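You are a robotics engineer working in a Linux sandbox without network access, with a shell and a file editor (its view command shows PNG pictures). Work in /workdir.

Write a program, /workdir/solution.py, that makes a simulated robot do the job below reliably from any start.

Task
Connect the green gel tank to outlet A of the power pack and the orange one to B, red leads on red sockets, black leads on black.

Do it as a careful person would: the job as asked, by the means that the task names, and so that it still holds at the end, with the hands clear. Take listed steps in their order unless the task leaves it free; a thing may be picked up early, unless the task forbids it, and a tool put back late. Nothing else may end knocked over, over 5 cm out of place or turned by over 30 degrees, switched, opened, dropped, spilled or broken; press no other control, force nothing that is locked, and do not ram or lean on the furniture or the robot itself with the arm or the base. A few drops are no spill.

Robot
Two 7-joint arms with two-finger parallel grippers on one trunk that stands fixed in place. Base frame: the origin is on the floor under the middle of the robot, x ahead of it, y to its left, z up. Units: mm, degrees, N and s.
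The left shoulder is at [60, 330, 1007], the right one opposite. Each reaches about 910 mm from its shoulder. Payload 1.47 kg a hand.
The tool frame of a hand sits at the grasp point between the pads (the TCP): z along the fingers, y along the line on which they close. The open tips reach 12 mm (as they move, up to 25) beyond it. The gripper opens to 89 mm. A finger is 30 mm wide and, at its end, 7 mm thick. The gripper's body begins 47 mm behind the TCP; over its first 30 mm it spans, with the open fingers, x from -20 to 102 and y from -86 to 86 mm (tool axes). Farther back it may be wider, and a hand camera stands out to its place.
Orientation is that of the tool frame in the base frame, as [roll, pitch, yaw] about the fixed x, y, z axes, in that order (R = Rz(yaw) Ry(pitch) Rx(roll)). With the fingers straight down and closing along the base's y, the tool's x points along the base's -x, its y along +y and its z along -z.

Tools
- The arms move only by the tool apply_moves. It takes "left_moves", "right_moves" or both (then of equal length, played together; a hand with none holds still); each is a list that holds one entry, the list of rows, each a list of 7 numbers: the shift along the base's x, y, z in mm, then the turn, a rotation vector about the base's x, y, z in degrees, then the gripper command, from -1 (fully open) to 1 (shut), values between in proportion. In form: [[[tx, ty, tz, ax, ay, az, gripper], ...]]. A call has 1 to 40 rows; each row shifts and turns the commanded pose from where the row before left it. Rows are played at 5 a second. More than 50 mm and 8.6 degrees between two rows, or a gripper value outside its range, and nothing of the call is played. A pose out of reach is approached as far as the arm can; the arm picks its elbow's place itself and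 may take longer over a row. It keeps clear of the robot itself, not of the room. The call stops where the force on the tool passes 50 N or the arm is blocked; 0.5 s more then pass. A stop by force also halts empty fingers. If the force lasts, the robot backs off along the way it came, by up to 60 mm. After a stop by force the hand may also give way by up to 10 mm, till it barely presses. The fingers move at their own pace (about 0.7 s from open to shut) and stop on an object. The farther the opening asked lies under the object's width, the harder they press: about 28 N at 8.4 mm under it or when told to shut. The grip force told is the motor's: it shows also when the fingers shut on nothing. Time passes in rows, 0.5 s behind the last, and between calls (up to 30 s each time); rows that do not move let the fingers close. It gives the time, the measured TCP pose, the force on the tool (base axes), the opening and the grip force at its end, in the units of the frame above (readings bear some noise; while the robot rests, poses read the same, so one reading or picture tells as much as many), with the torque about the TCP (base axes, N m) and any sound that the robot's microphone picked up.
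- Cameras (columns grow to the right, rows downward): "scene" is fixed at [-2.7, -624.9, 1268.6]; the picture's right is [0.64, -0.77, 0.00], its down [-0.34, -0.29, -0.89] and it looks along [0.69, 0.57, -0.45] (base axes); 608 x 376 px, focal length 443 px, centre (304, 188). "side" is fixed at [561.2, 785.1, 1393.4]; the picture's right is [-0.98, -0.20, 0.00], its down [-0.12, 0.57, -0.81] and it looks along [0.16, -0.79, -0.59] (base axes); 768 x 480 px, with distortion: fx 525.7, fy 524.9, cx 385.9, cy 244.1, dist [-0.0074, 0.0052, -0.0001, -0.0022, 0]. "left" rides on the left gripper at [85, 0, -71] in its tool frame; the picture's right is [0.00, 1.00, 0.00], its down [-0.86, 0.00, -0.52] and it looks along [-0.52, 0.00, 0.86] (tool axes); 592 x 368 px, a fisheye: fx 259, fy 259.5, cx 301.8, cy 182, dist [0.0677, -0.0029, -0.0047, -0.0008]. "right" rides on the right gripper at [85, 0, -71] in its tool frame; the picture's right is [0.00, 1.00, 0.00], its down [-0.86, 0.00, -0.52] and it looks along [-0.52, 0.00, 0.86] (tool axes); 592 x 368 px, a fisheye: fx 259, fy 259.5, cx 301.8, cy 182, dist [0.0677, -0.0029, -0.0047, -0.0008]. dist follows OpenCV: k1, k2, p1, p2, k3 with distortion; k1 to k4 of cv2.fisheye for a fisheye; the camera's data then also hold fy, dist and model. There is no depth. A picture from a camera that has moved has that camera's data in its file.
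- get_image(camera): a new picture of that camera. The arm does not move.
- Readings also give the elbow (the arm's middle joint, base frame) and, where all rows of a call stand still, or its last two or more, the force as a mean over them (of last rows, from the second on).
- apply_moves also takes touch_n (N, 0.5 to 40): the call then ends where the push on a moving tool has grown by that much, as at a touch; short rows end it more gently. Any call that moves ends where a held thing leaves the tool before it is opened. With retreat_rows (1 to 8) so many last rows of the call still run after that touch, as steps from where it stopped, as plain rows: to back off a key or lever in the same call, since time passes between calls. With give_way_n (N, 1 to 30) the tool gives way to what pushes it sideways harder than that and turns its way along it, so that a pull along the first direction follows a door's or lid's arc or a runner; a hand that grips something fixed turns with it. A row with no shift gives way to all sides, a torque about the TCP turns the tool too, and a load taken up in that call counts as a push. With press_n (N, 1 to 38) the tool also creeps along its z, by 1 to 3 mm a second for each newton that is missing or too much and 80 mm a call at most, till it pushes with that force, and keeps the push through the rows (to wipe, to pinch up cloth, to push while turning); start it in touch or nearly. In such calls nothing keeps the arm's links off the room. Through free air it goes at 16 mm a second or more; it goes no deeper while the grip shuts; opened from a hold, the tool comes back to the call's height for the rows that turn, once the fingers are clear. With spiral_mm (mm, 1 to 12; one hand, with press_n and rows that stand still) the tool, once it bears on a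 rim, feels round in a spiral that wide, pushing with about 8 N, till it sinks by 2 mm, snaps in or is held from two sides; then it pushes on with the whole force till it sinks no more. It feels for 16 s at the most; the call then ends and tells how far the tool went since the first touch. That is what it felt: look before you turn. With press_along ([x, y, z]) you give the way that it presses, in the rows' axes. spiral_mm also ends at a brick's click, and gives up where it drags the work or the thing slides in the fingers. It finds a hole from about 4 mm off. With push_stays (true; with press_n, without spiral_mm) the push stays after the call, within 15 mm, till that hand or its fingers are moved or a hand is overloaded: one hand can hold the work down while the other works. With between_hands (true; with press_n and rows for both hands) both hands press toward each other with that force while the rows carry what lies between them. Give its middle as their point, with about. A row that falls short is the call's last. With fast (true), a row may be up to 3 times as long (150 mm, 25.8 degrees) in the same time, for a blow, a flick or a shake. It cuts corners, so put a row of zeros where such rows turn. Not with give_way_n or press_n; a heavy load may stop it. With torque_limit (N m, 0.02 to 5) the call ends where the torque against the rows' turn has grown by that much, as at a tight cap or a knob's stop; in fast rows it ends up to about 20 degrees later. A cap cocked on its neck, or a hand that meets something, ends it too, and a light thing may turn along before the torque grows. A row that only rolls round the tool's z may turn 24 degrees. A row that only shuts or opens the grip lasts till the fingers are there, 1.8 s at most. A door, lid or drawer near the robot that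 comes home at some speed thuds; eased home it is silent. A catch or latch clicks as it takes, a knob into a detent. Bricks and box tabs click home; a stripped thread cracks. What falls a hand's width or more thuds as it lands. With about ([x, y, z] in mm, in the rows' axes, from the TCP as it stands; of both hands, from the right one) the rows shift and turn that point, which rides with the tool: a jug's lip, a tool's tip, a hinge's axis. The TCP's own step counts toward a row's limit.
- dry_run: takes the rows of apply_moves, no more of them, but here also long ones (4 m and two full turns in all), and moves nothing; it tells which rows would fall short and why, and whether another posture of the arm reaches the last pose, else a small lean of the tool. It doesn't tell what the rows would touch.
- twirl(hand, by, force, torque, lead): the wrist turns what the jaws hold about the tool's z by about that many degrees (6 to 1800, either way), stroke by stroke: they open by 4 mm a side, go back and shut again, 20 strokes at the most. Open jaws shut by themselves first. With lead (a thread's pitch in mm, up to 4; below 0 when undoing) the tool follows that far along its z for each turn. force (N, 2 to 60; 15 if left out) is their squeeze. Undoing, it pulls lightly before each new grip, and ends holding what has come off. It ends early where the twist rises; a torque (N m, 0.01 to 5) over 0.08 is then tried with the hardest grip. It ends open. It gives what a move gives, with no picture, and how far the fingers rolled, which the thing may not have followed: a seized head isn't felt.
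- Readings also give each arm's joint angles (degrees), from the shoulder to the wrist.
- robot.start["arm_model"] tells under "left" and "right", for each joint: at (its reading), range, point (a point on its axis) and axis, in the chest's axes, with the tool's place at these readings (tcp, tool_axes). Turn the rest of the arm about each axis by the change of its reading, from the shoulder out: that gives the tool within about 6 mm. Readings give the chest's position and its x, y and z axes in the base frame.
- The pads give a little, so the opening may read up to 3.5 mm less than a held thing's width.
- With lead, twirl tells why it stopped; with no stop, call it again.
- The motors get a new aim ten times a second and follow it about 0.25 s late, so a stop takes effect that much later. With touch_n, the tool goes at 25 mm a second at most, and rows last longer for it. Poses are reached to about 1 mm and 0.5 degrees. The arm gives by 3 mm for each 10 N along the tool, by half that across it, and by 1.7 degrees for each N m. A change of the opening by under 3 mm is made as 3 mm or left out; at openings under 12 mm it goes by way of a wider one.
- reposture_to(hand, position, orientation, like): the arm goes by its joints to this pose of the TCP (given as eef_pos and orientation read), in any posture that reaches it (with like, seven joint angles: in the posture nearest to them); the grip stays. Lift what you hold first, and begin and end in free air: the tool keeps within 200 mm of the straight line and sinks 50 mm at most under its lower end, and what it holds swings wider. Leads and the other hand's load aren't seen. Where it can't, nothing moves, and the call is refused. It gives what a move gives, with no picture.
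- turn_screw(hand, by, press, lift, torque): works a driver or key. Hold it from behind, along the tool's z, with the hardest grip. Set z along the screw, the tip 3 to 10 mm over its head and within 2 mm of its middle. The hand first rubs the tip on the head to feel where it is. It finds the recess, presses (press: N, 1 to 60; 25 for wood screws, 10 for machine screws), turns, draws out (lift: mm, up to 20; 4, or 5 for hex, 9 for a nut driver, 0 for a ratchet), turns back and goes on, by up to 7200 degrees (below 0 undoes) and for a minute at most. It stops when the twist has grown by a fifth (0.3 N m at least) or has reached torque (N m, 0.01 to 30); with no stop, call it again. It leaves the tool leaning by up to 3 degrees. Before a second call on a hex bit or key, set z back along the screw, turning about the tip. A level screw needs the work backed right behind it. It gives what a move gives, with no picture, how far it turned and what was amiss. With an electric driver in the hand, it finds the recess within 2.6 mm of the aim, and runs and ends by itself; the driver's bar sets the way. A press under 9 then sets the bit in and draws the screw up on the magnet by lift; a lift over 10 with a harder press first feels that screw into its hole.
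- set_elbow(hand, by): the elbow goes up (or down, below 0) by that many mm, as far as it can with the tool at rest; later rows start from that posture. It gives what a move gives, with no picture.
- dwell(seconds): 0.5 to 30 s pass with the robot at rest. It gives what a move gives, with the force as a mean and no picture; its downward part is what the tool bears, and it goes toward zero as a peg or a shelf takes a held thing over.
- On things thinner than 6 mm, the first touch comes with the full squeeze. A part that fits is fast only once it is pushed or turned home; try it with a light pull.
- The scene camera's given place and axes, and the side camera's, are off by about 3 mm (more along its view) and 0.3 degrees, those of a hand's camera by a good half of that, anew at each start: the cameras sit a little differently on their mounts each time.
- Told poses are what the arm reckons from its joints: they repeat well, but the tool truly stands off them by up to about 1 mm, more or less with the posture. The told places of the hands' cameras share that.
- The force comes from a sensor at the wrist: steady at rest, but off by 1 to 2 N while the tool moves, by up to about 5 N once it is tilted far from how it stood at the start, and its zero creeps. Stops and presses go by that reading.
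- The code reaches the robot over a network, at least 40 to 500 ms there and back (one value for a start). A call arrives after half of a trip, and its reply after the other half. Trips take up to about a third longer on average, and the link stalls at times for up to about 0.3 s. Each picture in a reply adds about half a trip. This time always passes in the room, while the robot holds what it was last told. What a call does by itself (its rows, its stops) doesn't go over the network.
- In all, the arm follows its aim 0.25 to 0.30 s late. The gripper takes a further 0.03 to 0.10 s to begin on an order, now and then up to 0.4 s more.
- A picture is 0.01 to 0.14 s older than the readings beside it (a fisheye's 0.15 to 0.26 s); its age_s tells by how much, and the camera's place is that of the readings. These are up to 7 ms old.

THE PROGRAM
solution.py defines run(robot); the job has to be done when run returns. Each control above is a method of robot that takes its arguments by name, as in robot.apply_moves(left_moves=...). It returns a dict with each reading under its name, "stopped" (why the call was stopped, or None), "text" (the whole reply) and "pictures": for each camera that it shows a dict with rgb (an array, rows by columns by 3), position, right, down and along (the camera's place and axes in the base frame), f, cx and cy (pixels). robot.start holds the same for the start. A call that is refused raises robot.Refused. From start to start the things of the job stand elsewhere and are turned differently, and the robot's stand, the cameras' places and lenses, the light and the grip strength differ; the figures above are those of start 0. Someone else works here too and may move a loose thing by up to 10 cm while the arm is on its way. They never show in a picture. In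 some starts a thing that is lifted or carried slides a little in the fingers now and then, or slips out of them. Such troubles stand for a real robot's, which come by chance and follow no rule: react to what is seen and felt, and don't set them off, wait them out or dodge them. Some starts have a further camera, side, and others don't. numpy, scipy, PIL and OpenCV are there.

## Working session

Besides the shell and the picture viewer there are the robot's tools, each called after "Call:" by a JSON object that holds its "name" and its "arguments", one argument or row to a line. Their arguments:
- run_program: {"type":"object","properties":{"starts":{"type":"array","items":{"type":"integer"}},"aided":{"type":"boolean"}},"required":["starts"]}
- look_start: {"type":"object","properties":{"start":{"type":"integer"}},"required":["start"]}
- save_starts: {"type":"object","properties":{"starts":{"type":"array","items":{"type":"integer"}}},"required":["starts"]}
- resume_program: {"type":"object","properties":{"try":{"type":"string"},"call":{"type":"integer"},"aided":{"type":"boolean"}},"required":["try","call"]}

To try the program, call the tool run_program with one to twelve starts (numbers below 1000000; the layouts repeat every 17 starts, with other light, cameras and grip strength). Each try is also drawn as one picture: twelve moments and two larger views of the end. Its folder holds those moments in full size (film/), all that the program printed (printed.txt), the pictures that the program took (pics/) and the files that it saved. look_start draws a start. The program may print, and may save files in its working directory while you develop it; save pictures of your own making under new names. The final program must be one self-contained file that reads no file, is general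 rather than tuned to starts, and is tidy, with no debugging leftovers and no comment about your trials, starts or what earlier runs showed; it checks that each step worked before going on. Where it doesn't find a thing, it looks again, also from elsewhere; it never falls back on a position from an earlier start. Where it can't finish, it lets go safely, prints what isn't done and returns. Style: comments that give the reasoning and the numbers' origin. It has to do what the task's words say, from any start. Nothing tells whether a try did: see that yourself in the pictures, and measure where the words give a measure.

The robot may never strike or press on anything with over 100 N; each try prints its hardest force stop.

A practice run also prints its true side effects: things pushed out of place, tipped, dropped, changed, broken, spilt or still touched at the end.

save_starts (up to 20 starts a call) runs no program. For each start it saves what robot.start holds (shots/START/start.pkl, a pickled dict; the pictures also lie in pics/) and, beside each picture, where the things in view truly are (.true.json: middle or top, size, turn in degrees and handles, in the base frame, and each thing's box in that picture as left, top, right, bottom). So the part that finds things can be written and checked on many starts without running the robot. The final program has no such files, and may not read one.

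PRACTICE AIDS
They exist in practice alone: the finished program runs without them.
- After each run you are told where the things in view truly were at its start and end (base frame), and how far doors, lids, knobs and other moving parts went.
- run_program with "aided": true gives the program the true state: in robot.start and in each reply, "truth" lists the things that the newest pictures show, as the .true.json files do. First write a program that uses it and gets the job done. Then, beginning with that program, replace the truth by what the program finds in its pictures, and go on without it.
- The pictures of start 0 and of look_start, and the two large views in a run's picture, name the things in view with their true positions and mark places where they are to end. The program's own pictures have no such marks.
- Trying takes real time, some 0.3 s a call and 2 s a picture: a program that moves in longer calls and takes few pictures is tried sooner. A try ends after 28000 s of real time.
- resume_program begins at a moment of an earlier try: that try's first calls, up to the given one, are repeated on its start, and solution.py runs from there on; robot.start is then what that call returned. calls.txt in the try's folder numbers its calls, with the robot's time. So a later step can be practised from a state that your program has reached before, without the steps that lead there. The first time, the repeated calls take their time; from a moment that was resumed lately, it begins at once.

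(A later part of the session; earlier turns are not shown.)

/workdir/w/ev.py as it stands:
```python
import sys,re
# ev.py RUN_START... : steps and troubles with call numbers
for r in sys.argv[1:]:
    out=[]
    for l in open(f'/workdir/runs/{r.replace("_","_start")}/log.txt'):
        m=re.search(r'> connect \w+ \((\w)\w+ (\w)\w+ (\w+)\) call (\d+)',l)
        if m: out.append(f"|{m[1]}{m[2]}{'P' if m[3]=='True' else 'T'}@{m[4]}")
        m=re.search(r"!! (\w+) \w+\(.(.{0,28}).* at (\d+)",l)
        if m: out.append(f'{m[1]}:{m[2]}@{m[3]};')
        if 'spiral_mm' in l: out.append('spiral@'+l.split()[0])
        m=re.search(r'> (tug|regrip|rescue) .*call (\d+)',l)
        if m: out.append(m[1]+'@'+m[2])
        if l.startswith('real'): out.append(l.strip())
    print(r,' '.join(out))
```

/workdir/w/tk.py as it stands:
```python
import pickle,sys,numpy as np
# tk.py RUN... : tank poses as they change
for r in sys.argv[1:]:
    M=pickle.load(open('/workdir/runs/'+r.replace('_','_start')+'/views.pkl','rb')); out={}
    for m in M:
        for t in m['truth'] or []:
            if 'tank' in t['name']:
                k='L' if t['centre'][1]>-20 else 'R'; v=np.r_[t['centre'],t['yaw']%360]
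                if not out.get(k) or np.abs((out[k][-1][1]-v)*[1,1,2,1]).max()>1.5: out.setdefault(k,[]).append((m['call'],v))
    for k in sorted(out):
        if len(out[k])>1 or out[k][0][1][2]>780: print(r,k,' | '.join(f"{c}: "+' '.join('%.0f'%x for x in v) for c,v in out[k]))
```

```bash
cd /workdir && cat w/dev.py && cat src/20_see.py
```

```text
# ======== development logging (never in the final build) ========
import pickle as _pk, time as _time, traceback as _tb, base64 as _b64
np.set_printoptions(precision=1, suppress=True, linewidth=250)
_log = open('log.txt', 'w', buffering=1)
_S = {'n': 0, 'calls': 0, 'truth': None, 'depth': 0, 'views': [], 'states': {}, 'W': []}
def _f(x):
    if isinstance(x, (Hand,)): return x.name
    if isinstance(x, (Worker,)): return x.hand.name
    if isinstance(x, (Bench,)): return ''
    if isinstance(x, View): return 'v%d' % x.n
    if isinstance(x, (float, np.floating)): return '%.2f' % x
    if isinstance(x, np.ndarray): return str(x).replace('  ', ' ')
    if isinstance(x, (tuple, list)): return '(' + ' '.join(_f(y) for y in x) + ')'
    return str(x)
def _w(*a): _log.write(' ' * _S['depth'] + ' '.join(_f(x) for x in a) + '\n')
def _plain(x):
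    if isinstance(x, (np.ndarray, np.generic)): return ('A', x.tolist())
    if isinstance(x, tuple) and hasattr(x, '_fields'): return ('N', type(x).__name__, [_plain(y) for y in x])
    if isinstance(x, dict): return ('D', {k: _plain(v) for k, v in x.items()})
    if isinstance(x, (tuple, list, set)): return ('L', type(x).__name__, [_plain(y) for y in x])
    return ('V', x)
def _back(x):
    if x[0] == 'A': return np.array(x[1]) if isinstance(x[1], list) else x[1]
    if x[0] == 'N': return globals()[x[1]](*[_back(y) for y in x[2]])
    if x[0] == 'D': return {k: _back(v) for k, v in x[1].items()}
    if x[0] == 'L': return {'tuple': tuple, 'list': list, 'set': set}[x[1]](_back(y) for y in x[2])
    return x[1]
def _state(w):
    W = sorted([w, w.helper], key=lambda w: w.hand.name)
    keep = lambda o, skip: {k: v for k, v in vars(o).items() if k not in skip}
    _S['states'][_S['calls']] = _plain(dict(bench=keep(w.bench, ()), hands=[keep(w.hand, ('link',)) for w in W], workers=[keep(w, ('hand', 'bench', 'helper')) for w in W]))
    _pk.dump(_S['states'], open('states.pkl', 'wb'))
def _restore(robot, st):
    st = _back(st); link = Link(robot); bench = Bench(); vars(bench).update(st['bench']); W = []
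    for h, w in zip(st['hands'], st['workers']):
        hand = Hand.__new__(Hand); vars(hand).update(h); hand.link = link
        k = Worker(hand, bench); vars(k).update(w); W.append(k)
    W[0].helper, W[1].helper = W[::-1]
    return W, bench
def _wrap(owner, name, enter=False):
    fn = getattr(owner, name) if owner else globals()[name]
    def g(*a, **k):
        if enter:
            _w('>', name, *a, 'call', _S['calls']); _S['depth'] += 1
            if isinstance(a[0], Worker): _state(a[0])
        try:
            r = fn(*a, **k)
        except Exception as e:
            if not getattr(e, 'seen', 0):
                e.seen = 1; _w('!!', name, repr(e), 'at', _S['calls'], '' if isinstance(e, Trouble) else _tb.format_exc())
            raise
        finally:
            if enter: _S['depth'] -= 1
        if not enter:
            if not (name == 'find_plugs' and len(a) > 3 and a[2] == (70, 70)): _w('=', name, *a, '->', r)
        elif r is not None: _w('<', name, r)
        return r
    if owner: setattr(owner, name, g)
    else: globals()[name] = g
for _n in [n for n in list(globals()) if n.startswith('find_')] + ['fit_plug']: _wrap(None, _n)
for _n in 'wire_tank size_up draw_out shift_tank come_over hoist lay_out let_go straddle connect pick_up spot_plug close_look grasp carry_to_tank carry_to_pack approach hold_pack release_pack enter push_home put_down withdraw recover feel_height lanes tug regrip free_spot inspect rescue'.split():
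    if hasattr(Worker, _n): _wrap(Worker, _n, True)
_wrap(Hand, 'unwind'); _wrap(Hand, 'haul'); _wrap(Worker, 'bare_spot')
_play, _look = Hand.play, Hand.look
def _p(self, steps, **o):
    r = _play(self, steps, **o); L = self.link.reply; ot = 'right' if self.name == 'left' else 'left'; F = np.array(L[ot + '_wrist_force'])
    _w('m%d' % _S['calls'], self.name[0], 't%.0f' % L['t'], len(steps), self.tcp, 'F', self.wrench[:3], 'w', '%.1f' % self.read('gripper_width'), *(['O', F, np.array(L[ot + '_eef_pos'])] if norm(F) > 12 else []), 'J', np.round(self.read('joint angles')).astype(int), *[k for k in o if k in ('spiral_mm', 'push_stays')], 'lean%d' % self.lean if self.lean else '', 'TOUCH' if 'changed by' in (L['stopped'] or '') else (L['stopped'] or '')[:120], L.get('heard') or '')
    return r
def _l(self):
    v = _look(self); _S['n'] += 1; v.n = _S['n']
    _S['views'].append(dict(n=v.n, hand=self.name, mount=self.mount, shift=self.camera_shift, width=float(self.read('gripper_width')), truth=_S['truth'], tip=self.tip, call=_S['calls']))
    _pk.dump(_S['views'], open('views.pkl', 'wb'))
    T = _S['truth'] or []
    _w('v%d' % v.n, self.name, *[(t['name'][0], np.array(t['centre']).astype(int), int(t['yaw']), int(t['tilt'])) for t in T if 'plug' in t['name'] and norm(t['centre'] - v.tcp) < 420])
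    if self.holds_plug():
        P = [t for t in T if 'plug' in t['name']]
        if P:
            t = min(P, key=lambda t: norm(t['centre'] - v.tcp)); _w('  held truth centre in tool', v.tool.T @ (t['centre'] - v.tcp), 'tilt', t['tilt'])
    return v
Hand.play, Hand.look = _p, _l
class _R:
    def __init__(s, r): s.r = r; s.start = r.start; s.Refused = r.Refused
    def __getattr__(s, n):
        def g(**k):
            _S['calls'] += 1; r = getattr(s.r, n)(**k)
            if n == 'get_image': _S['truth'] = r.pop('truth', None)
            else: r.pop('truth', None)
            return r
        return g
_run = run
def run(robot):
    t = _time.time()
    try: _run(_R(robot))
    except Exception: _w(_tb.format_exc()); print(_tb.format_exc()[-600:])
    _w('real', _time.time() - t)
# ---------------------------------------------------------------------------------------- seeing

def finger_points(width):
    """Corners of both fingers' outlines in the tool frame, one array for each finger."""
    return [np.array([(sx * half, side * (width / 2 + y), z) for z, reach, half in FINGER
                      for y in (0, reach) for sx in (-1, 1)]) for side in (-1, 1)]


class View:
    """A hand camera's picture with its fisheye model."""

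    def __init__(self, picture, mount, shift, width):
        """`mount` is the camera's told place and axes on the tool, `shift` what it is off by."""
        self.eye = np.array(picture['position'], float)
        self.axes = np.column_stack([picture[k] for k in ('right', 'down', 'along')])
        self.focal = np.array([picture['f'], picture.get('fy', picture['f'])])
        self.centre = np.array([picture['cx'], picture['cy']])
        self.dist = np.array(picture['dist'], float)
        self.tool = self.axes @ mount[1].T
        self.tcp = self.eye - self.tool @ mount[0]
        self.eye += self.tool @ shift
        # Table, floor and walls are grey, so the median tint of the picture is the colour cast.
        rgb = np.asarray(picture['rgb'], np.float32)
        lit = rgb[rgb.min(axis=2) > 25]
        self.rgb = rgb / np.median(lit / lit.mean(axis=1, keepdims=True), axis=0)
        # The black fingers look like black plugs, so what they cover counts as unseen.
        self.open = np.ones(rgb.shape[:2], np.uint8)
        for finger in finger_points(width):
            for k in range(0, len(finger) - 4, 4):
                corners = self.pixels(self.tcp + finger[k:k + 8] @ self.tool.T)
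                cv2.fillConvexPoly(self.open, cv2.convexHull(np.int32(corners)), 0)
        self.open = cv2.erode(self.open, np.ones((7, 7), np.uint8))     # and 3 px of blur

    def pixels(self, points):
        q = (points - self.eye) @ self.axes
        off = np.hypot(q[..., 0], q[..., 1])
        angle = np.arctan2(off, q[..., 2])
        bent = angle * np.polyval([*self.dist[3::-1], 1], angle ** 2)
        pixels = q[..., :2] * (bent / np.maximum(off, 1e-9))[..., None] * self.focal + self.centre
        return np.where(angle[..., None] < 1.5, pixels, pixels * 9)     # the model ends near 90 deg

    def onto(self, point, plane, normal):
        """Where the line of sight through `point` meets the plane through `plane`."""
        ray = point - self.eye
        return self.eye + ray * ((plane - self.eye) @ normal) / (ray @ normal)


class Chart:
    """A view redrawn true to scale on a plane, with x down the rows and y along the columns."""

    def __init__(self, view, middle, half, step, axes=(X, Y)):
        self.middle, self.step, self.axes = np.array(middle, float), step, np.array(axes)
        self.half = np.round(np.array(half) / step).astype(int)
        rows, columns = np.mgrid[-self.half[0]:self.half[0] + 1, -self.half[1]:self.half[1] + 1]
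        points = self.middle + np.dstack([rows, columns]) * step @ self.axes
        pixels = view.pixels(points).astype(np.float32)
        rgb = cv2.remap(view.rgb, pixels, None, cv2.INTER_CUBIC, borderMode=cv2.BORDER_REPLICATE)
        # The offset keeps the grain in dark parts from showing as colour.
        self.red, self.green, self.blue = np.maximum(rgb, 0).transpose(2, 0, 1) + 6
        rim = np.linalg.norm((pixels - view.centre) / view.focal, axis=2) > 1.12    # lens's edge
        self.seen = (cv2.remap(view.open, pixels, None, cv2.INTER_NEAREST) > 0) & ~rim

    def darkness(self, widest):
        """0 to 1: how much darker than their surroundings things up to `widest` across are.

        Green is used because red and black leads are equally dark in it."""
        size = int(widest / self.step) | 1
        ground = cv2.morphologyEx(cv2.GaussianBlur(self.green, (0, 0), 1.2 / self.step), cv2.MORPH_CLOSE,
                                  cv2.getStructuringElement(cv2.MORPH_ELLIPSE, (size, size)))
        return np.clip(1 - self.green / ground, 0, 1) * self.seen

    def offsets(self, pattern, turn):
        c, s = np.cos(np.radians(turn)), np.sin(np.radians(turn))
        return pattern[:, :2] @ [[c, s], [-s, c]] / self.step

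    def read(self, layer, pattern, pose):
        """The layer's weighted sum under a pattern laid at the given pose."""
        spots = self.half + self.axes @ (pose.at - self.middle) / self.step \
            + self.offsets(pattern, pose.heading)
        return float(map_coordinates(layer, spots.T, order=1) @ pattern[:, 2])

    def response(self, layer, pattern, turn):
        """What `read` gives at every pixel."""
        spots = np.round(self.offsets(pattern, turn)).astype(int)
        reach = np.abs(spots).max(axis=0)
        kernel = np.zeros(2 * reach + 1, np.float32)
        np.add.at(kernel, tuple((spots + reach).T), pattern[:, 2])
        return cv2.filter2D(np.float32(layer), -1, kernel, borderType=cv2.BORDER_REPLICATE)

    def matches(self, parts, turns=(0,), apart=10):
        """Yields (score, pose) of a thing, the best first.

        Its parts are pairs of layer and pattern.  The weakest part gives the score, so that all
        of them have to be there; all together then settle the pose."""
        best = np.full(self.seen.shape, -np.inf, np.float32)
        best_turn = np.zeros_like(best)
        for turn in turns:
            weakest = np.min([self.response(*part, turn) for part in parts], axis=0)
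            best_turn[weakest > best] = turn
            best = np.maximum(best, weakest)

        def pose(x):
            return Pose(self.middle + x[:2] @ self.axes, x[2] if len(turns) > 1 else turns[0])

        while True:
            peak = np.unravel_index(best.argmax(), best.shape)
            start = np.r_[(peak - self.half) * self.step, best_turn[peak]]
            simplex = start + np.vstack([np.zeros(3), np.diag([self.step, self.step, 3])])
            fit = minimize(lambda x: -sum(self.read(*part, pose(x)) for part in parts), start,
                           method='Nelder-Mead', options={'initial_simplex': simplex, 'maxfev': 200})
            yield float(best[peak]), pose(fit.x)
            cv2.circle(best, (int(peak[1]), int(peak[0])), int(apart / self.step), -9, -1)


def patch(xs, ys, weight, pitch=1.0):
    """Points (x, y, weight) that fill a rectangle and share the weight."""
    x, y = np.meshgrid(*(np.linspace(a, b, int(abs(b - a) / pitch) + 1) for a, b in (xs, ys)))
    return np.column_stack([x.ravel(), y.ravel(), np.full(x.size, weight / x.size)])


def both_sides(xs, ys, weight, pitch=1.0):
    half = patch(xs, ys, weight / 2, pitch)
    return np.vstack([half, half * [1, -1, 1]])


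def arc(radii, start, weight, span=60):
    points = [r * toward(a)[:2] for r in radii for a in range(start, start + span, 15)]
    return np.column_stack([points, np.full(len(points), weight / len(points))])


def excess(a, b):
    """By how much one colour channel outweighs another, whatever the brightness."""
    return (a - b) / (a + b)


def lid_pattern():
    """The whole lid, and a 6 mm band on each side of its edge that pins the edge down."""
    long, wide = TANK_HALF
    parts = [patch((-long, long), (-wide, wide), 0.5, 4)]
    for offset, weight in ((-1, 0.125), (1, -0.125)):
        band = np.array([1, 6]) * offset
        ends = patch(long + band, (-wide, wide), weight / 2, 2)
        parts += [both_sides((-long, long), wide + band, weight, 2), ends, ends * [-1, 1, 1]]
    return np.vstack(parts)


def find_tank(view, colour, middle, half):
    """Score (1: all of it in plain view) and pose of a lid in the plane of `middle`.

    The heading points to the red post."""
    chart = Chart(view, middle, half, 2)
    warm, yellow = excess(chart.red, chart.green), excess(chart.green, chart.blue)
    # The lids reach 0.25 in this measure, their glow on the white pack 0.08.
    tint = np.minimum(warm if colour == 'orange' else -warm, yellow)
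    lid = np.clip((tint - 0.12) / 0.05, -1, 1) * chart.seen
    score, tank = next(chart.matches([(lid, lid_pattern())], range(-90, 90, 4)))
    redness = {}
    for heading in (tank.heading, tank.heading + 180):
        post = tank.at + POST_ALONG['red'] * toward(heading) + (POST_TOP - LID_TOP) * UP
        top = Chart(view, post, (9, 9), 1)
        redness[heading] = np.median(excess(top.red, top.green))
    return score, Pose(tank.at, wrap(max(redness, key=redness.get)))


def find_pack(view, middle, half):
    """Score and pose of the pack's top; the heading points from its face to its back.

    It is known by its vents: six dark lines of 140 mm, from 3 to 53 mm behind the middle."""
    chart = Chart(view, middle, half, 1.25)
    vents = [patch((x - 1, x + 1), (-68, 68), 1 / 6) for x in range(3, 54, 10)]
    ribs = [patch((x - 1, x + 1), (-68, 68), -1 / 7) for x in range(-2, 59, 10)]
    plain = [both_sides((0, 56), (72, 80), -0.15), both_sides((0, 56), (60, 68), 0.15),
             patch((-14, -4), (-68, 68), -0.2), patch((60, 68), (-68, 68), -0.2)]
    return next(chart.matches([(chart.darkness(9), np.vstack(vents + ribs + plain))],
                              np.arange(-45, 46, 1.5)))


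def find_edge(view, start, outward):
    """How far the bare table goes on from `start`, up to 300 mm: its shade is even till there."""
    chart = Chart(view, start + 160 * outward, (120, 160), 1, (X, outward))
    # The median along the table's depth leaves only narrow dips of the cables, which are closed.
    shade = grey_closing(np.median(np.log(chart.green), axis=0), 13)
    # Within 10 mm a soft shadow changes the shade by a tenth, the drop to the floor by a half.
    steps = np.flatnonzero(np.abs(shade[10:] - shade[:-10]) > 0.25)
    return min(steps[0] + 10, 300) if steps.size else 300


# A plug as seen from above, about its middle, with x from the pin to the cable: a dark barrel with
# light flanks that ends at the pin and goes on as a thin cable, and the pin's yellow.
BARREL = np.vstack([patch((-11, 17), (-4.5, 4.5), 1), both_sides((-11, 17), (8, 11), -0.8),
                    both_sides((-26, -15), (3.5, 6), -0.3), patch((20, 40), (-1.5, 1.5), 0.2),
                    both_sides((26, 40), (5, 8), -0.2)])
BRASS = [np.vstack([patch((-27, -15), (-1.2, 1.2), 1), patch((-27, -15), flank, -1)])
         for flank in ((4, 6), (-6, -4))]
CORE = patch((-10, 16), (-4, 4), 1)
FINGER_ROOM = both_sides((-10, 23), (8.5, 19), 1)


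def find_plugs(view, middle, half, axes=(X, Y)):
    """The free plugs that lie in a plane through `middle`, the plainest first."""
    chart = Chart(view, middle, half, 1, axes)
    dark = np.clip((chart.darkness(35) - 0.2) / 0.3, 0, 1)      # a lead gives 0.6, its shadow 0.2
    yellow = np.minimum(chart.red, chart.green) - chart.blue
    brass = np.clip(yellow / cv2.blur(chart.green, (25, 25)), 0, 0.25) * chart.seen * 6
    parts = [(dark, BARREL)] * 2 + [(brass, pattern) for pattern in BRASS]
    plugs = []
    for count, (score, pose) in enumerate(chart.matches(parts, range(-180, 180, 10), apart=11)):
        if score < 0.4 or count == 25:
            return plugs
        redness = chart.read(excess(chart.red, chart.green), CORE, pose)
        if chart.read(dark, CORE, pose) > 0.68 and all(norm(pose.at - p.at) > 9 for p in plugs):
            plugs.append(Plug(*pose, 'red' if redness > 0.25 else 'black', score,
                              chart.read(np.float32(dark > 0.7), FINGER_ROOM, pose)))


def find_hole(view, guess, inward):
    """Score, place and colour of the empty socket near `guess`, on a face square to `inward`.

    Its mouth is a light ring, 2.9 mm in radius, round a dark hole."""
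    across = unit(view.tool[:, 1] - inward * (view.tool[:, 1] @ inward))
    chart = Chart(view, guess, (22, 18), 0.3, (np.cross(inward, across), across))
    light = np.log(cv2.GaussianBlur(chart.green + chart.blue, (0, 0), 1))
    # Every sixth of the ring has to be lighter than both sides of it, which no edge or letter is.
    sixths = [np.vstack([arc([2.6, 2.9, 3.2], start, 1), arc(beside, start, -1)])
              for start in range(0, 360, 60) for beside in ([0.6, 1.2], [4.6, 5.2])]
    score, hole = next(chart.matches([(light, sixth) for sixth in sixths]))
    redness = chart.read(excess(chart.red, chart.green), arc([5, 6], 0, 1, 360), hole)
    return score, hole.at, 'red' if redness > 0.25 else 'black'


def find_tip(view, guess, within):
    """Score and place of the held pin's tip, both it and `guess` in the tool frame, and how long
    a piece of the pin shows before the barrel.

    One view leaves its depth open: it is taken to lie at the guess's tool z."""
    chart = Chart(view, view.tcp + view.tool @ guess, (within + 15, 7), 0.3, view.tool.T[:2])
    brass = excess(np.minimum(chart.red, chart.green), chart.blue)
    end = np.vstack([patch((0.3, 4), (-1, 1), 1, 0.5), patch((-4, -0.3), (-1, 1), -1, 0.5)])
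    sides = [np.vstack([patch((1.5, 5), (-1, 1), 1, 0.5), patch((1.5, 5), ys, -1, 0.5)])
             for ys in ((3, 4), (-4, -3))]
    for score, seen in chart.matches([(brass, part) for part in (end, end, *sides)], apart=2):
        tip = view.tool.T @ (seen.at - view.tcp)
        # The jaws hold the plug in their middle, or beside a cable that they caught with it.
        if abs(tip[1]) < 2.5 and abs(tip[0] - guess[0]) < within or score < 0:
            break
    along = [chart.read(brass, patch((x, x), (-1, 1), 1, 0.5), seen) for x in np.arange(1.5, 15, 0.25)]
    return score, tip, 1.5 + 0.25 * np.sum(np.minimum.accumulate(along) > np.median(along[:10]) / 2)


def find_camera_shift(view, width):
    """Score, and the shift of the camera on its mount that makes it see the fingertips in place.

    A camera sits up to 4 mm off, which would use up the play between the jaws and a plug."""
    middle = np.array([13.8, 0, FINGERTIP])     # of the fingertips' corners on the camera's side
    chart = Chart(view, view.tcp + view.tool @ middle, (9, 22), 0.3, view.tool.T[:2])
    end = np.vstack([patch((-2, -0.3), (2, 5), -1, 0.5), patch((0.3, 2), (2, 5), 1, 0.5)])
    pad = np.vstack([patch((-8, -1), (1, 2.7), -1, 0.5), patch((-8, -1), (-1.3, 0.4), 1, 0.5)])
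    edges = [(edge + [0, width / 2, 0]) * [1, side, 1] for edge in (end, pad) for side in (-1, 1)]
    score, seen = next(chart.matches([(np.log(chart.green), edge) for edge in edges]))
    return score, middle - view.tool.T @ (seen.at - view.tcp)


def nearest_point(*sights):
    """The point nearest to some (eye, point) lines of sight, and by how much they miss it."""
    across = [np.eye(3) - np.outer(p - eye, p - eye) / norm(p - eye) ** 2 for eye, p in sights]
    point = np.linalg.solve(sum(across), sum(m @ eye for m, (eye, _) in zip(across, sights)))
    return point, sum(norm(m @ (point - eye)) for m, (eye, _) in zip(across, sights))


def fit_plug(views, plug):
    """The plug in space, from a view from above and one from aside; None if they do not agree.

    Each view shows it best in a plane that holds its axis and faces the camera.  The axis is where
    the two planes of sight through the plug meet."""
    at, axis = plug.at, toward(plug.heading)
    for _ in range(3):
        sights, normals = [], []
        for view in views:
            axes = np.array([axis, unit(np.cross(at - view.eye, axis))])
            seen = [other for other in find_plugs(view, at, (70, 70), axes)
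                    if other.colour == plug.colour and abs(other.heading) < 50]
            if not seen:
                return None
            other = min(seen, key=lambda other: norm(other.at - at))
            sights.append((view.eye, other.at))
            normals.append(np.cross(other.at - view.eye, toward(other.heading)[:2] @ axes))
        at, miss = nearest_point(*sights)
        axis = unit(np.cross(*normals) * (np.cross(*normals) @ axis))
    if miss > 4:
        return None
    return plug._replace(at=at, heading=heading_of(axis), tilt=float(np.degrees(np.arcsin(axis[2]))))
```

Call:
{"name": "run_program", "arguments": {
  "starts": [887629,728140,592226,34015,937957],
  "aided": true
}}

```text
start 887629: the program ran to its end; ended at 597 s after 314 calls; force stops 0; side effects: gel lead black b is still touched; picture: runs/015_start887629/film.png
truly, at the start (base frame, mm): red lead middle [719.0, 261.0, 742.0]; red banana plug middle [565.0, 272.0, 746.0], turned -102.0 degrees; red banana plug middle [575.0, 316.0, 746.0], turned -102.0 degrees; black lead middle [754.0, 325.0, 742.0]; black banana plug middle [606.0, 367.0, 746.0], turned -114.0 degrees; black banana plug middle [624.0, 408.0, 746.0], turned -114.0 degrees; black lead middle [766.0, -288.0, 743.0]; black banana plug middle [613.0, -307.0, 746.0], turned -74.0 degrees; black banana plug middle [625.0, -351.0, 746.0], turned -74.0 degrees; red lead middle [719.0, -368.0, 742.0]; red banana plug middle [569.0, -405.0, 746.0], turned -68.0 degrees; red banana plug middle [586.0, -447.0, 746.0], turned -68.0 degrees; electrophoresis tank middle [659.0, -206.0, 781.0], turned 175.0 degrees; electrophoresis tank middle [643.0, 170.0, 781.0], turned -175.0 degrees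; gel power pack middle [725.0, -20.0, 787.0], turned -90.0 degrees
truly, at the end (base frame, mm): red lead middle [574.0, 96.0, 802.0]; red banana plug middle [569.0, 163.0, 834.0], turned -137.0 degrees; red banana plug middle [636.0, 6.0, 780.0], turned 90.0 degrees; black lead middle [754.0, 325.0, 742.0]; black banana plug middle [606.0, 367.0, 746.0], turned -114.0 degrees; black banana plug middle [624.0, 408.0, 746.0], turned -114.0 degrees; black lead middle [733.0, -297.0, 806.0]; black banana plug middle [734.0, -212.0, 834.0], turned -56.0 degrees; black banana plug middle [649.0, -343.0, 895.0], turned -92.0 degrees; red lead middle [719.0, -368.0, 742.0]; red banana plug middle [569.0, -405.0, 746.0], turned -68.0 degrees; red banana plug middle [586.0, -447.0, 746.0], turned -68.0 degrees; electrophoresis tank middle [659.0, -206.0, 780.0], turned 175.0 degrees; electrophoresis tank middle [644.0, 169.0, 780.0], turned -176.0 degrees; gel power pack middle [725.0, -20.0, 787.0], turned -90.0 degrees; wiring chart middle [958.0, -46.0, 891.0], turned -118.0 degrees
truly, parts that move: tip box lid turns from 0 (shut) to 110 (open) degrees: -0 at the start, -0 to -0 on the way, -0 at the end
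black socket of outlet B: a pose is out of reach
While clearing the right hand: a pose is out of reach
While clearing the right hand: a pose is out of reach
While clearing the right hand: reposture_to was refused (it found no way there; nothing moved)
black socket of outlet B: reposture_to was refused (it found no way there; nothing moved)
While clearing the right hand: a pose is out of reach
While clearing the right hand: a pose is out of reach
While clearing the right hand: reposture_to was refused (it found no way there; nothing moved)
black socket of outlet B: reposture_to was refused (it found no way there; nothing moved)
While clearing the right hand: a pose is out of reach
While clearing the right hand: a pose is out of reach
While clearing the right hand: reposture_to was refused (it found no way there; nothing moved)
black socket of outlet B: reposture_to was refused (it found no way there; nothing moved)
While clearing the right hand: a pose is out of reach
While clearing the right hand: a pose is out of reach
While clearing the right hand: reposture_to was refused (it found no way there; nothing moved)
n.py", line 1426, in g
    r = fn(*a, **k)
  File "solution.py", line 536, in unwind
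    self.link.call('reposture_to', hand=self.name, position=[*map(float, at)],
    ~~~~~~~~~~~~~~^^^^^^^^^^^^^^^^^^^^^^^^^^^^^^^^^^^^^^^^^^^^^^^^^^^^^^^^^^^^
                   orientation=[*map(float, orientation)], like=[*map(float, like)])
                   ^^^^^^^^^^^^^^^^^^^^^^^^^^^^^^^^^^^^^^^^^^^^^^^^^^^^^^^^^^^^^^^^^
  File "solution.py", line 389, in call
    raise Trouble(f'{tool} was refused ({refusal})') from None
<run_path>.Trouble: reposture_to was refused (it found no way there; nothing moved)

start 728140: the program ran to its end; ended at 367 s after 163 calls; force stops 0; side effects: none; picture: runs/015_start728140/film.png
truly, at the start (base frame, mm): red lead middle [711.0, 245.0, 742.0]; red banana plug middle [557.0, 257.0, 746.0], turned -103.0 degrees; red banana plug middle [567.0, 300.0, 746.0], turned -103.0 degrees; black lead middle [789.0, 345.0, 742.0]; black banana plug middle [645.0, 402.0, 746.0], turned -120.0 degrees; black banana plug middle [667.0, 441.0, 746.0], turned -120.0 degrees; black lead middle [816.0, -331.0, 742.0]; black banana plug middle [662.0, -313.0, 746.0], turned -88.0 degrees; black banana plug middle [663.0, -358.0, 746.0], turned -88.0 degrees; red lead middle [719.0, -397.0, 742.0]; red banana plug middle [569.0, -358.0, 746.0], turned -96.0 degrees; red banana plug middle [564.0, -403.0, 746.0], turned -96.0 degrees; electrophoresis tank middle [640.0, 163.0, 781.0], turned -178.0 degrees; gel power pack middle [728.0, -20.0, 787.0], turned -91.0 degrees
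truly, at the end (base frame, mm): red lead middle [566.0, 84.0, 794.0]; red banana plug middle [567.0, 160.0, 834.0], turned -129.0 degrees; red banana plug middle [640.0, 7.0, 780.0], turned 89.0 degrees; black lead middle [789.0, 345.0, 742.0]; black banana plug middle [645.0, 402.0, 746.0], turned -120.0 degrees; black banana plug middle [667.0, 441.0, 746.0], turned -120.0 degrees; black lead middle [816.0, -331.0, 742.0]; black banana plug middle [662.0, -313.0, 746.0], turned -88.0 degrees; black banana plug middle [663.0, -358.0, 746.0], turned -88.0 degrees; red lead middle [719.0, -397.0, 742.0]; red banana plug middle [569.0, -358.0, 746.0], turned -96.0 degrees; red banana plug middle [564.0, -403.0, 746.0], turned -96.0 degrees; electrophoresis tank middle [642.0, 161.0, 780.0], turned -180.0 degrees; electrophoresis tank middle [681.0, -201.0, 780.0], turned -173.0 degrees; gel power pack middle [728.0, -20.0, 787.0], turned -91.0 degrees
[('green', 'red', False), ('green', 'red', True)]

start 592226: the program ran to its end; ended at 355 s after 162 calls; force stops 0; side effects: none; picture: runs/015_start592226/film.png
truly, at the start (base frame, mm): red lead middle [769.0, 236.0, 742.0]; red banana plug middle [616.0, 261.0, 746.0], turned -108.0 degrees; red banana plug middle [630.0, 304.0, 746.0], turned -108.0 degrees; black lead middle [757.0, 470.0, 742.0]; black banana plug middle [629.0, 382.0, 746.0], turned -64.0 degrees; black banana plug middle [609.0, 423.0, 746.0], turned -64.0 degrees; black lead middle [803.0, -320.0, 745.0]; black banana plug middle [643.0, -309.0, 746.0], turned -96.0 degrees; black banana plug middle [660.0, -346.0, 746.0], turned -86.0 degrees; red lead middle [767.0, -363.0, 743.0]; red banana plug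 middle [622.0, -409.0, 746.0], turned -75.0 degrees; red banana plug middle [636.0, -449.0, 746.0], turned -65.0 degrees; electrophoresis tank middle [659.0, 161.0, 781.0], turned -178.0 degrees
truly, at the end (base frame, mm): red lead middle [610.0, 93.0, 801.0]; red banana plug middle [584.0, 159.0, 834.0], turned -126.0 degrees; red banana plug middle [637.0, 14.0, 780.0], turned 90.0 degrees; black lead middle [757.0, 470.0, 742.0]; black banana plug middle [629.0, 382.0, 746.0], turned -64.0 degrees; black banana plug middle [609.0, 423.0, 746.0], turned -64.0 degrees; black lead middle [803.0, -320.0, 745.0]; black banana plug middle [643.0, -309.0, 746.0], turned -96.0 degrees; black banana plug middle [660.0, -346.0, 746.0], turned -86.0 degrees; red lead middle [767.0, -363.0, 743.0]; red banana plug middle [622.0, -409.0, 746.0], turned -75.0 degrees; red banana plug middle [636.0, -449.0, 746.0], turned -65.0 degrees; electrophoresis tank middle [659.0, 160.0, 780.0], turned -179.0 degrees; electrophoresis tank middle [686.0, -192.0, 780.0], turned -174.0 degrees; gel power pack middle [725.0, -13.0, 787.0], turned -91.0 degrees
[('green', 'red', False), ('green', 'red', True)]

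start 34015: the program ran to its end; ended at 307 s after 159 calls; force stops 0; side effects: none; picture: runs/015_start34015/film.png
truly, at the start (base frame, mm): red lead middle [795.0, 270.0, 742.0]; red banana plug middle [641.0, 264.0, 746.0], turned -96.0 degrees; red banana plug middle [645.0, 309.0, 746.0], turned -96.0 degrees; black lead middle [732.0, 366.0, 742.0]; black banana plug middle [578.0, 377.0, 746.0], turned -103.0 degrees; black banana plug middle [587.0, 421.0, 746.0], turned -103.0 degrees; black lead middle [705.0, -267.0, 742.0]; black banana plug middle [556.0, -309.0, 746.0], turned -66.0 degrees; black banana plug middle [574.0, -350.0, 746.0], turned -66.0 degrees; red lead middle [801.0, -358.0, 742.0]; red banana plug middle [651.0, -397.0, 746.0], turned -67.0 degrees; red banana plug middle [669.0, -439.0, 746.0], turned -67.0 degrees; electrophoresis tank middle [650.0, 147.0, 780.0], turned -179.0 degrees; gel power pack middle [720.0, -26.0, 787.0], turned -89.0 degrees
truly, at the end (base frame, mm): red lead middle [795.0, 270.0, 742.0]; red banana plug middle [641.0, 264.0, 746.0], turned -96.0 degrees; red banana plug middle [645.0, 309.0, 746.0], turned -96.0 degrees; black lead middle [732.0, 366.0, 742.0]; black banana plug middle [578.0, 377.0, 746.0], turned -103.0 degrees; black banana plug middle [587.0, 421.0, 746.0], turned -103.0 degrees; black lead middle [741.0, -197.0, 787.0]; black banana plug middle [573.0, -289.0, 749.0], turned -67.0 degrees; black banana plug middle [737.0, -192.0, 837.0], turned -58.0 degrees; red lead middle [801.0, -358.0, 742.0]; red banana plug middle [651.0, -397.0, 746.0], turned -67.0 degrees; red banana plug middle [669.0, -439.0, 746.0], turned -67.0 degrees; electrophoresis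 tank middle [650.0, 147.0, 780.0], turned -179.0 degrees; electrophoresis tank middle [664.0, -203.0, 782.0], turned -171.0 degrees; gel power pack middle [720.0, -26.0, 787.0], turned -89.0 degrees
truly, parts that move: tip box lid turns from 0 (shut) to 110 (open) degrees: -0 at the start, -0 to -0 on the way, -0 at the end
black socket of the orange tank: the tank stood on the lead
black socket of outlet B: there is no room for the fingers at the plug
black socket of outlet B: there is no room for the fingers at the plug
black socket of outlet B: there is no room for the fingers at the plug
black socket of outlet B: there is no room for the fingers at the plug
[('orange', 'black', False)]

start 937957: the program ran to its end; ended at 335 s after 169 calls; force stops 0; side effects: none; picture: runs/015_start937957/film.png
truly, at the start (base frame, mm): red lead middle [749.0, 405.0, 742.0]; red banana plug middle [625.0, 311.0, 746.0], turned -63.0 degrees; red banana plug middle [604.0, 352.0, 746.0], turned -63.0 degrees; black lead middle [804.0, 400.0, 744.0]; black banana plug middle [651.0, 463.0, 746.0], turned -120.0 degrees; black banana plug middle [699.0, 498.0, 746.0], turned -114.0 degrees; black lead middle [779.0, -225.0, 742.0]; black banana plug middle [627.0, -253.0, 746.0], turned -71.0 degrees; black banana plug middle [642.0, -296.0, 746.0], turned -71.0 degrees; red lead middle [743.0, -402.0, 742.0]; red banana plug middle [592.0, -365.0, 746.0], turned -95.0 degrees; red banana plug middle [588.0, -410.0, 746.0], turned -95.0 degrees; electrophoresis tank middle [679.0, 203.0, 780.0], turned 180.0 degrees; electrophoresis tank middle [664.0, -156.0, 781.0], turned -179.0 degrees; gel power pack middle [711.0, 21.0, 787.0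], turned -97.0 degrees
truly, at the end (base frame, mm): red lead middle [749.0, 405.0, 742.0]; red banana plug middle [625.0, 311.0, 746.0], turned -63.0 degrees; red banana plug middle [604.0, 352.0, 746.0], turned -63.0 degrees; black lead middle [804.0, 400.0, 744.0]; black banana plug middle [651.0, 463.0, 746.0], turned -120.0 degrees; black banana plug middle [699.0, 498.0, 746.0], turned -114.0 degrees; black lead middle [647.0, -76.0, 790.0]; black banana plug middle [740.0, -153.0, 834.0], turned -58.0 degrees; black banana plug middle [621.0, 5.0, 780.0], turned 83.0 degrees; red lead middle [743.0, -402.0, 742.0]; red banana plug middle [592.0, -365.0, 746.0], turned -95.0 degrees; red banana plug middle [588.0, -410.0, 746.0], turned -95.0 degrees; electrophoresis tank middle [665.0, -155.0, 780.0], turned -178.0 degrees; electrophoresis tank middle [679.0, 203.0, 780.0], turned 180.0 degrees; gel power pack middle [711.0, 21.0, 787.0], turned -97.0 degrees
truly, parts that move: tip box lid turns from 0 (shut) to 110 (open) degrees: -0 at the start, -0 to -0 on the way, -0 at the end
[('orange', 'black', False), ('orange', 'black', True)]
```

```bash
cd /workdir && python3 w/ev.py 015_887629 | cut -c1-170 | head -70
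```

```text
015_887629 |grT@24 |grP@86 |obT@160 |obP@221 carry_to_pack:a pose is out of reach')@274; haul:a pose is out of reach')@279; let_go:a pose is out of reach')@280; unwind:re
```

```bash
cd /workdir && python3 w/ev.py 015_34015 | cut -c1-170 | head -70; cat w/lg.py w/fl.py
```

```text
015_34015 |obT@25 carry_to_tank:the tank stood on the lead')@67; |obP@130 grasp:there is no room for the fin@135; grasp:there is no room for the fin@142; grasp:there is n
import sys,re
# lg.py RUN_START first last : compact log lines between calls
L=open(f'/workdir/runs/{sys.argv[1].replace("_","_start")}/log.txt').read().split('\n');a,b=int(sys.argv[2]),int(sys.argv[3]);c=0
W=int(sys.argv[4]) if len(sys.argv)>4 else 150
for l in L:
    m=re.search(r'^ *m(\d+) |call (\d+)$',l)
    if m: c=int(m.group(1) or m.group(2))
    if a<=c<=b and 'go_home' not in l:
        l=re.sub(r' +',' ',l.strip()).replace('[ ','[').replace(' ]',']').replace('hand): the force on the tool changed by as much as','TOUCH').replace('hand): ','')
        print(l[:W])
import sys,re
# fl.py RUN first last : one-line-ish trace of positions and forces
L=open(f'/workdir/runs/{sys.argv[1].replace("_","_start")}/log.txt').read().split('\n');a,b=int(sys.argv[2]),int(sys.argv[3]);c=0;o=[]
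for l in L:
    m=re.search(r'^ *m(\d+) |call (\d+)$',l)
    if m: c=int(m.group(1) or m.group(2))
    if not a<=c<=b: continue
    m=re.search(r'm(\d+) (\w) t\d+ \d+ \[(.*?)\] F \[(.*?)\] w (\S+)',l)
    if m: o.append('%s%s(%s|%s)%s'%(m[1],m[2],','.join('%.0f'%float(x) for x in m[3].split()),','.join('%.1f'%float(x) for x in m[4].split()),'!' if 'TOUCH' in l else 'STOP' if 'stopped' in l else ''))
    elif re.match(r' *> ',l): o.append('\n>'+l.split()[1])
    elif '= haul' in l: o.append('='+l.split()[-1])
    elif '!!' in l: o.append('!!'+l.split("'")[1][:30] if "'" in l else l)
    elif re.match(r' *v\d+ ',l): o.append(l.split()[0]+' '+' '.join(re.sub(r' +',' ',x) for x in re.findall(r'\(([rb] \[.*?\] \S+ \S+)\)',l) if ' 780]' not in x and ' 83' not in x.split(']')[0][-4:]))
print(' '.join(o))
```

```bash
cd /workdir && python3 w/lg.py 015_887629 221 285 170 | grep -v "^= find\|^v[0-9]" | tail -62
```

```text
m247 r t456 3 [803.9 -308.9 881.5] F [-0.3 -0.6 0.2] w 11.6 J [6 46 -7 70 6 44 -1]
m248 r t457 3 [814.1 -313.4 889.8] F [-0.4 -0.4 -0.2] w 11.6 J [5 48 -6 66 6 46 -2]
m249 r t458 3 [814.6 -312.3 903.4] F [-0.2 -0.5 0.] w 11.6 J [5 48 -7 64 6 49 -1]
m250 r t459 3 [814.7 -313.1 915.8] F [-0.2 -0.3 0.] w 11.6 J [6 48 -7 62 5 50 -1]
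m251 r t460 3 [814.6 -312.7 928.] F [-0.2 -0.5 0.] w 11.6 J [5 47 -6 62 6 51 -1]
m252 r t462 3 [814.6 -313.3 942.6] F [-0.2 -0.4 0.] w 11.6 J [5 47 -7 59 5 54 -1]
m253 r t463 3 [814.4 -313. 954.5] F [-0.3 -0.3 -0.2] w 11.6 J [5 46 -6 59 5 55 -1]
< draw_out True
m254 r t464 5 [746.8 -345. 929.6] F [-0.2 0. 0.2] w 11.6 J [-1 25 2 112 11 -2 -12]
> hoist right 120 130 370 call 254
m255 r t466 3 [767. -346.8 939.2] F [0. -0.3 0.3] w 11.6 J [0 27 0 107 11 1 -11]
m256 r t468 18 [766.4 -346.5 971.] F [0.5 -0.2 -0.6] w 11.6 J [1 24 -2 106 10 5 -10] TOUCH
m257 r t469 2 [772.7 -345.9 960.7] F [0. -0.6 0.3] w 11.6 J [1 26 -1 105 10 5 -10]
= haul right ([766.6 -347. 939.7] (0 45 0)) ([766.6 -347. 1109.7] (0 45 0)) -> False
< hoist False
m258 r t471 5 [743.4 -311.9 949.6] F [-0.1 -0.6 0.2] w 11.6 J [10 22 -7 113 8 0 -4]
> hoist right 150 -70 370 call 258
m259 r t478 18 [813.6 -149.7 939.6] F [0.2 -0.7 0.3] w 11.6 J [34 42 -25 86 6 11 16]
m260 r t481 18 [813.3 -150.2 977.6] F [-0.1 -1. -0.6] w 11.6 J [34 39 -25 84 5 16 16] TOUCH
m261 r t482 2 [810.2 -152.7 967.4] F [-0.1 -0.6 0.] w 11.6 J [34 39 -25 86 5 14 16]
m262 r t484 15 [810.5 -153. 983.7] F [0. -0.8 0.1] w 11.6 J [34 38 -25 85 5 17 16] TOUCH
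m263 r t485 2 [815.2 -162.9 987.9] F [-0.1 -0.7 -0.1] w 11.6 J [32 38 -24 84 5 17 14]
m264 r t486 13 [815.1 -161.8 998.4] F [0.1 -0.6 -0.5] w 11.6 J [33 37 -24 83 5 19 15] TOUCH
m265 r t487 2 [820.1 -158.6 986.8] F [-0.1 -0.8 0.] w 11.6 J [32 39 -24 83 5 17 15]
m266 r t489 13 [819.3 -158.1 1003.9] F [-0.1 -1.1 -1.] w 11.6 J [32 38 -25 81 5 20 15] TOUCH
m267 r t490 2 [819.8 -161.7 991.5] F [-0.1 -0.8 0.3] w 11.6 J [32 38 -24 82 5 18 14]
= haul right ([813. -150.2 939.7] (0 45 0)) ([813. -150.2 1109.7] (0 45 0)) -> False
< hoist False
m268 r t491 5 [779.3 -173. 950.3] F [0.1 -0.7 0.3] w 11.6 J [35 34 -26 98 4 8 15]
> hoist right -150 130 370 call 268
m269 r t502 33 [566.3 -288.4 942.9] F [0.3 -0.4 -0.1] w 11.6 J [140 8 -135 151 -5 -11 12] TOUCH
m270 r t503 2 [570.5 -282. 933.5] F [-0.1 -1.1 0.] w 11.6 J [123 7 -117 151 0 -12 9]
m271 r t507 9 [497.3 -324.1 939.6] F [0.6 -0.4 0.4] w 11.6 J [164 18 -176 161 -51 -12 43]
m272 r t516 18 [497.4 -323.5 1110.] F [0.2 -0.8 0.1] w 11.6 J [105 33 -135 119 -125 -52 130]
= haul right ([497.5 -324.7 939.7] (0 45 0)) ([497.5 -324.7 1109.7] (0 45 0)) -> True
< hoist True
m273 r t520 9 [562.6 -275.5 1079.7] F [-0.3 -0.5 0.2] w 11.6 J [92 31 -113 111 -123 -45 139]
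= haul right ([561.9 -274.8 1079.7] None) -> True
m274 r t522 7 [561.5 -276.2 1079.7] F [-0.2 -0.7 0.1] w 11.6 J [19 42 -36 42 -156 -94 175]
!! carry_to_pack Trouble('a pose is out of reach') at 274
> recover right black call 274
> lay_out right black call 274
m275 r t522 1 [562.1 -275.2 1079.2] F [0.1 -0.4 -0.3] w 11.6 J [19 41 -36 43 -156 -94 175]
m276 r t530 17 [585.7 -351.7 929.6] F [-0.1 -0.1 0.1] w 11.6 J [22 44 -48 72 -145 -71 155]
m277 r t532 5 [547.3 -344.2 949.3] F [0.2 -0.2 0.4] w 11.6 J [41 24 -58 100 -148 -50 152]
= haul right ([561.5 -276.2 1079.7] None) ([585.6 -352.1 929.7] (0 7.50 0.00)) ([547.5 -344. 949.7] (0 20 0)) -> True
held truth centre in tool [-4.4 -0.2 19.2] tilt 70
= bare_spot right v36 black -> [596.3 -342.9 742.7]
m279 r t541 21 [656.9 -343.1 881.7] F [0.3 -0.8 0.2] w 11.6 J [9 74 -72 27 -111 -88 163]
!! haul Trouble('a pose is out of reach') at 279
> let_go right call 279
m280 r t541 2 [657. -343.5 882.] F [-0.1 -0.7 0.] w 11.6 J [9 74 -72 27 -111 -88 163]
!! let_go Trouble('a pose is out of reach') at 280
m281 r t542 9 [655.4 -343.1 887.2] F [0.1 -0.4 0.3] w 11.6 J [9 74 -71 28 -111 -89 163]
!! unwind Trouble('reposture_to was refused (it found no way there; nothing moved)') at 282
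> pick_up right black call 282
> spot_plug right black call 282
m283 r t543 7 [653.7 -342.8 896.5] F [0. -0.3 -0.1] w 11.6 J [8 74 -74 26 -109 -90 163]
!! unwind Trouble('reposture_to was refused (it found no way there; nothing moved)') at 284
> recover right black call 284
> lay_out right black call 284
m285 r t544 2 [652.1 -342.7 900.] F [0.3 -0.9 -0.2] w 11.6 J [9 73 -76 28 -108 -91 162]
```

```bash
cd /workdir && python3 w/fl.py 015_34015 25 135 | cut -c1-900; python3 w/tk.py 015_34015
```

```text
>connect 
>pick_up 
>spot_plug v12 b [ 556 -309 746] -66 90 b [ 574 -350 746] -66 90 r [ 651 -397 746] -67 90 r [ 669 -439 746] -67 90 
>close_look 27r(535,-318,860|-0.4,0.5,0.0) v13 b [ 556 -309 746] -66 90 b [ 574 -350 746] -66 90 r [ 651 -397 746] -67 90 r [ 669 -439 746] -67 90 29r(582,-439,841|-0.5,0.1,-0.4) v14 b [ 556 -309 746] -66 90 b [ 574 -350 746] -66 90 r [ 651 -397 746] -67 90 r [ 669 -439 746] -67 90 
>grasp 
>straddle 31r(560,-306,840|-0.2,-0.1,-0.4) 32r(561,-308,795|-0.2,0.1,0.0) 33r(561,-307,779|-0.5,0.3,-0.2) 34r(561,-307,765|-0.4,0.0,0.6)! 35r(561,-307,765|-0.4,0.2,0.2) 36r(575,-302,805|-0.8,0.1,-0.3) v15 b [ 570 -304 786] -67 90 b [ 574 -350 746] -66 90 r [ 651 -397 746] -67 90 r [ 669 -439 746] -67 90 
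>carry_to_tank 
>draw_out 38r(692,-291,801|-0.7,0.4,-0.5) 39r(704,-290,804|-1.0,0.4,-0.7) 40r(715,-289,810|-1.3,0.3,-0.4) 41r(728,-286,815|-1.5,0.4,-1.1) 42r(739,-286,820|-1.6,0.4,-1.1) 43r(752,-283,825|-1.4,0.4,-1.4) 44r(763,-282,830|-1.5,0.5,-1.7) 45r(777,-281,838|-2.0,0.7,-1.8) 46r(789,-280,844|-1.7,0.4,-2.2) 47r(801,-278,850|-2.4,0.6,-2.0) 48r(811,-279,860|-2.6,0.8,-2.2) 49r(822,-282,870|-2.2,1.0,-2.3) 50r(831,-285,879|-2.6,0.8,-2.9) 51r(842,-287,889|-3.2,1.0,-3.9) 52r(577,-301,807|2.5,1.0,-1.0) 
>let_go 53r(577,-300,806|2.1,0.8,-1.1) 54r(577,-302,765|-0.4,0.0,0.3)! 55r(577,-302,765|-0.4,0.3,-0.2) 56r(576,-301,815|-0.1,0.2,-0.4) 
>shift_tank 57r(543,-347,1030|-0.1,0.3,-0.4) v16 b [ 576 -304 749] -66 74 b [ 578 -348 746] -64 90 r [ 651 -397 746] -67 90 r [ 669 -439 746] -67 90 59r(751,-192,855|-0.7,0.1,-0.1) 60r(751,-192,829|-0.5,0.5,0.9)! 61r(750,-192,831|-0.9,0.2,0.3) 62r(751,-192,831|-0.9,0.7,0.0) 63r(750,-193,844|-1.9,0.2,-9.7) 64r(727,-195,851|3.4,0.9,-5.2) 65r(725,-196,835|5.6,0.8,-1.8) 66r(724,-195,836|0.0,0.2,0.1) 67r(681,-202,885|-0.6,0.1,0.0) !!the tank stood on the lead 
>recover 
>lay_out 
>let_go 68r(652,-207,926|-0.5,0.1,-0.1) 69r(542,-346,1030|-0.5,0.5,-0.2) 
>pick_up 
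>spot_plug v17 b [ 573 -291 749] -66 75 b [ 577 -346 746] -64 90 r [ 651 -397 746] -67 90 r [ 669 -439 746] -67 90 
>close_look 71r(556,-355,860|-0.4,0.4,0.2) v18 b [ 573 -291 749] -66 75 b [ 577 -346 746] -64 90 r [ 651 -397 746] -67 90 r [ 669 -439 746] -67 90 73r(607,-475,841|-0.4,0.1,0.1) v19 b [ 573 -291 749] -66 75 b [ 577 -346 746] -64 90 r [ 651 -397 746] -67 90 r [ 669 -439 746] -67 90 
>grasp 
>straddle 75r(581,-343,841|-0.6,0.3,-0.2) 76r(582,-344,794|-0.3,0.0,0.0) 77r(582,-343,779|-0.3,0.6,-0.1) 78r(582,-343,765|-0.5,0.4,0.4)! 79r(581,-343,765|-0.3,0.1,0.1) 80r(595,-337,805|-0.6,0.5,-0.3) v20 b [ 573 -291 749] -66 75 b [ 591 -339 786] -65 90 r [ 651 -397 746] -67 90 r [ 669 -439 746] -67 90 
>carry_to_tank 
>draw_out 82r(675,-287,800|-0.2,0.4,-0.1) 83r(687,-285,805|-0.2,-0.2,-0.1) 84r(698,-283,810|-0.5,0.3,-0.5) 85r(710,-280,815|-0.7,0.3,-0.1) 86r(722,-277,820|-0.7,0.2,-0.3) 87r(734,-276,825|-0.7,0.3,-0.2) 88r(746,-272,831|-0.5,0.5,-0.4) 89r(758,-270,837|-0.3,0.6,-0.1) 90r(771,-269,844|-0.6,0.3,0.0) 91r(783,-265,850|0.1,0.3,-0.3) 92r(794,-267,858|-0.8,0.4,0.0) 93r(805,-266,866|-0.5,0.2,-0.3) 94r(817,-268,874|-0.7,0.3,-0.3) 95r(828,-268,882|-0.6,0.1,0.0) 96r(839,-269,889|-0.4,0.3,-0.3) 97r(838,-270,904|-0.8,0.1,-0.2) 98r(834,-269,916|-0.6,0.3,0.2) 99r(834,-269,929|-0.4,0.0,-0.2) 100r(831,-270,941|-0.7,0.3,-0.3) 101r(830,-269,955|-0.7,0.4,-0.3) 
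>come_over 102r(725,-318,919|-0.8,0.6,-0.6) =True v21 b [ 573 -291 749] -66 75 b [ 727 -318 899] -98 70 r [ 651 -397 746] -67 90 r [ 669 -439 746] -67 90 104r(726,-320,921|-0.6,0.2,-0.2) 105r(726,-320,920|-0.5,0.6,-0.3) 106r(726,-210,923|-0.6,0.3,-0.2) =True 
>approach 107r(726,-210,924|-0.6,0.3,-0.2) 108r(726,-210,879|-0.9,-0.2,-0.2) v22 b [ 573 -289 749] -67 78 b [ 738 -193 874] -59 0 r [ 651 -397 746] -67 90 r [ 669 -439 746] -67 90 
>enter 110r(731,-210,866|-0.6,0.1,0.0) 111r(731,-210,857|-0.6,0.1,1.1)! 112r(725,-209,866|-0.6,0.1,-0.5) 113r(726,-208,863|-0.4,0.0,0.1) 114r(725,-208,860|-0.5,-0.2,0.0) 115r(726,-208,854|-0.8,0.5,2.5) 
>push_home 116r(726,-207,852|-1.5,1.2,4.9) 117r(727,-206,851|-0.5,0.2,5.2) 118r(727,-206,851|0.1,0.6,5.8) 119r(727,-206,847|0.4,0.4,7.3) 120r(727,-206,846|-2.1,-0.8,12.8) 121r(727,-206,845|-1.2,0.2,13.0) 122r(727,-206,845|-0.9,-0.4,16.8) 123r(727,-206,841|3.4,1.1,13.5) 124r(726,-206,841|-1.5,-0.8,-1.2) 125r(727,-206,841|-1.7,-1.8,-1.7) 126r(726,-205,842|-0.8,0.0,0.2) 
>withdraw 127r(700,-242,846|-0.6,-0.1,0.1) 128r(654,-308,909|-0.7,0.2,0.0) =True 129r(542,-348,1030|-0.6,0.3,-0.2) 
>connect 
>pick_up 
>spot_plug v23 b [ 573 -289 749] -67 77 r [ 651 -397 746] -67 90 r [ 669 -439 746] -67 90 
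>close_look 132r(553,-301,860|-1.0,0.1,0.1) v24 b [ 573 -289 749] -67 77 r [ 651 -397 746] -67 90 r [ 669 -439 746] -67 90 134r(616,-415,842|-0.4,0.5,-0.4) v25 b [ 573 -289 749] -67 77 r [ 651 -397 746] -67 90 r [ 669 -439 746] -67 90 
>grasp !!there is no room for the finge 
>recover 
>lay_out 
>let_go
015_34015 R 5: 686 -206 781 184 | 58: 689 -201 781 188 | 70: 664 -203 782 188
```

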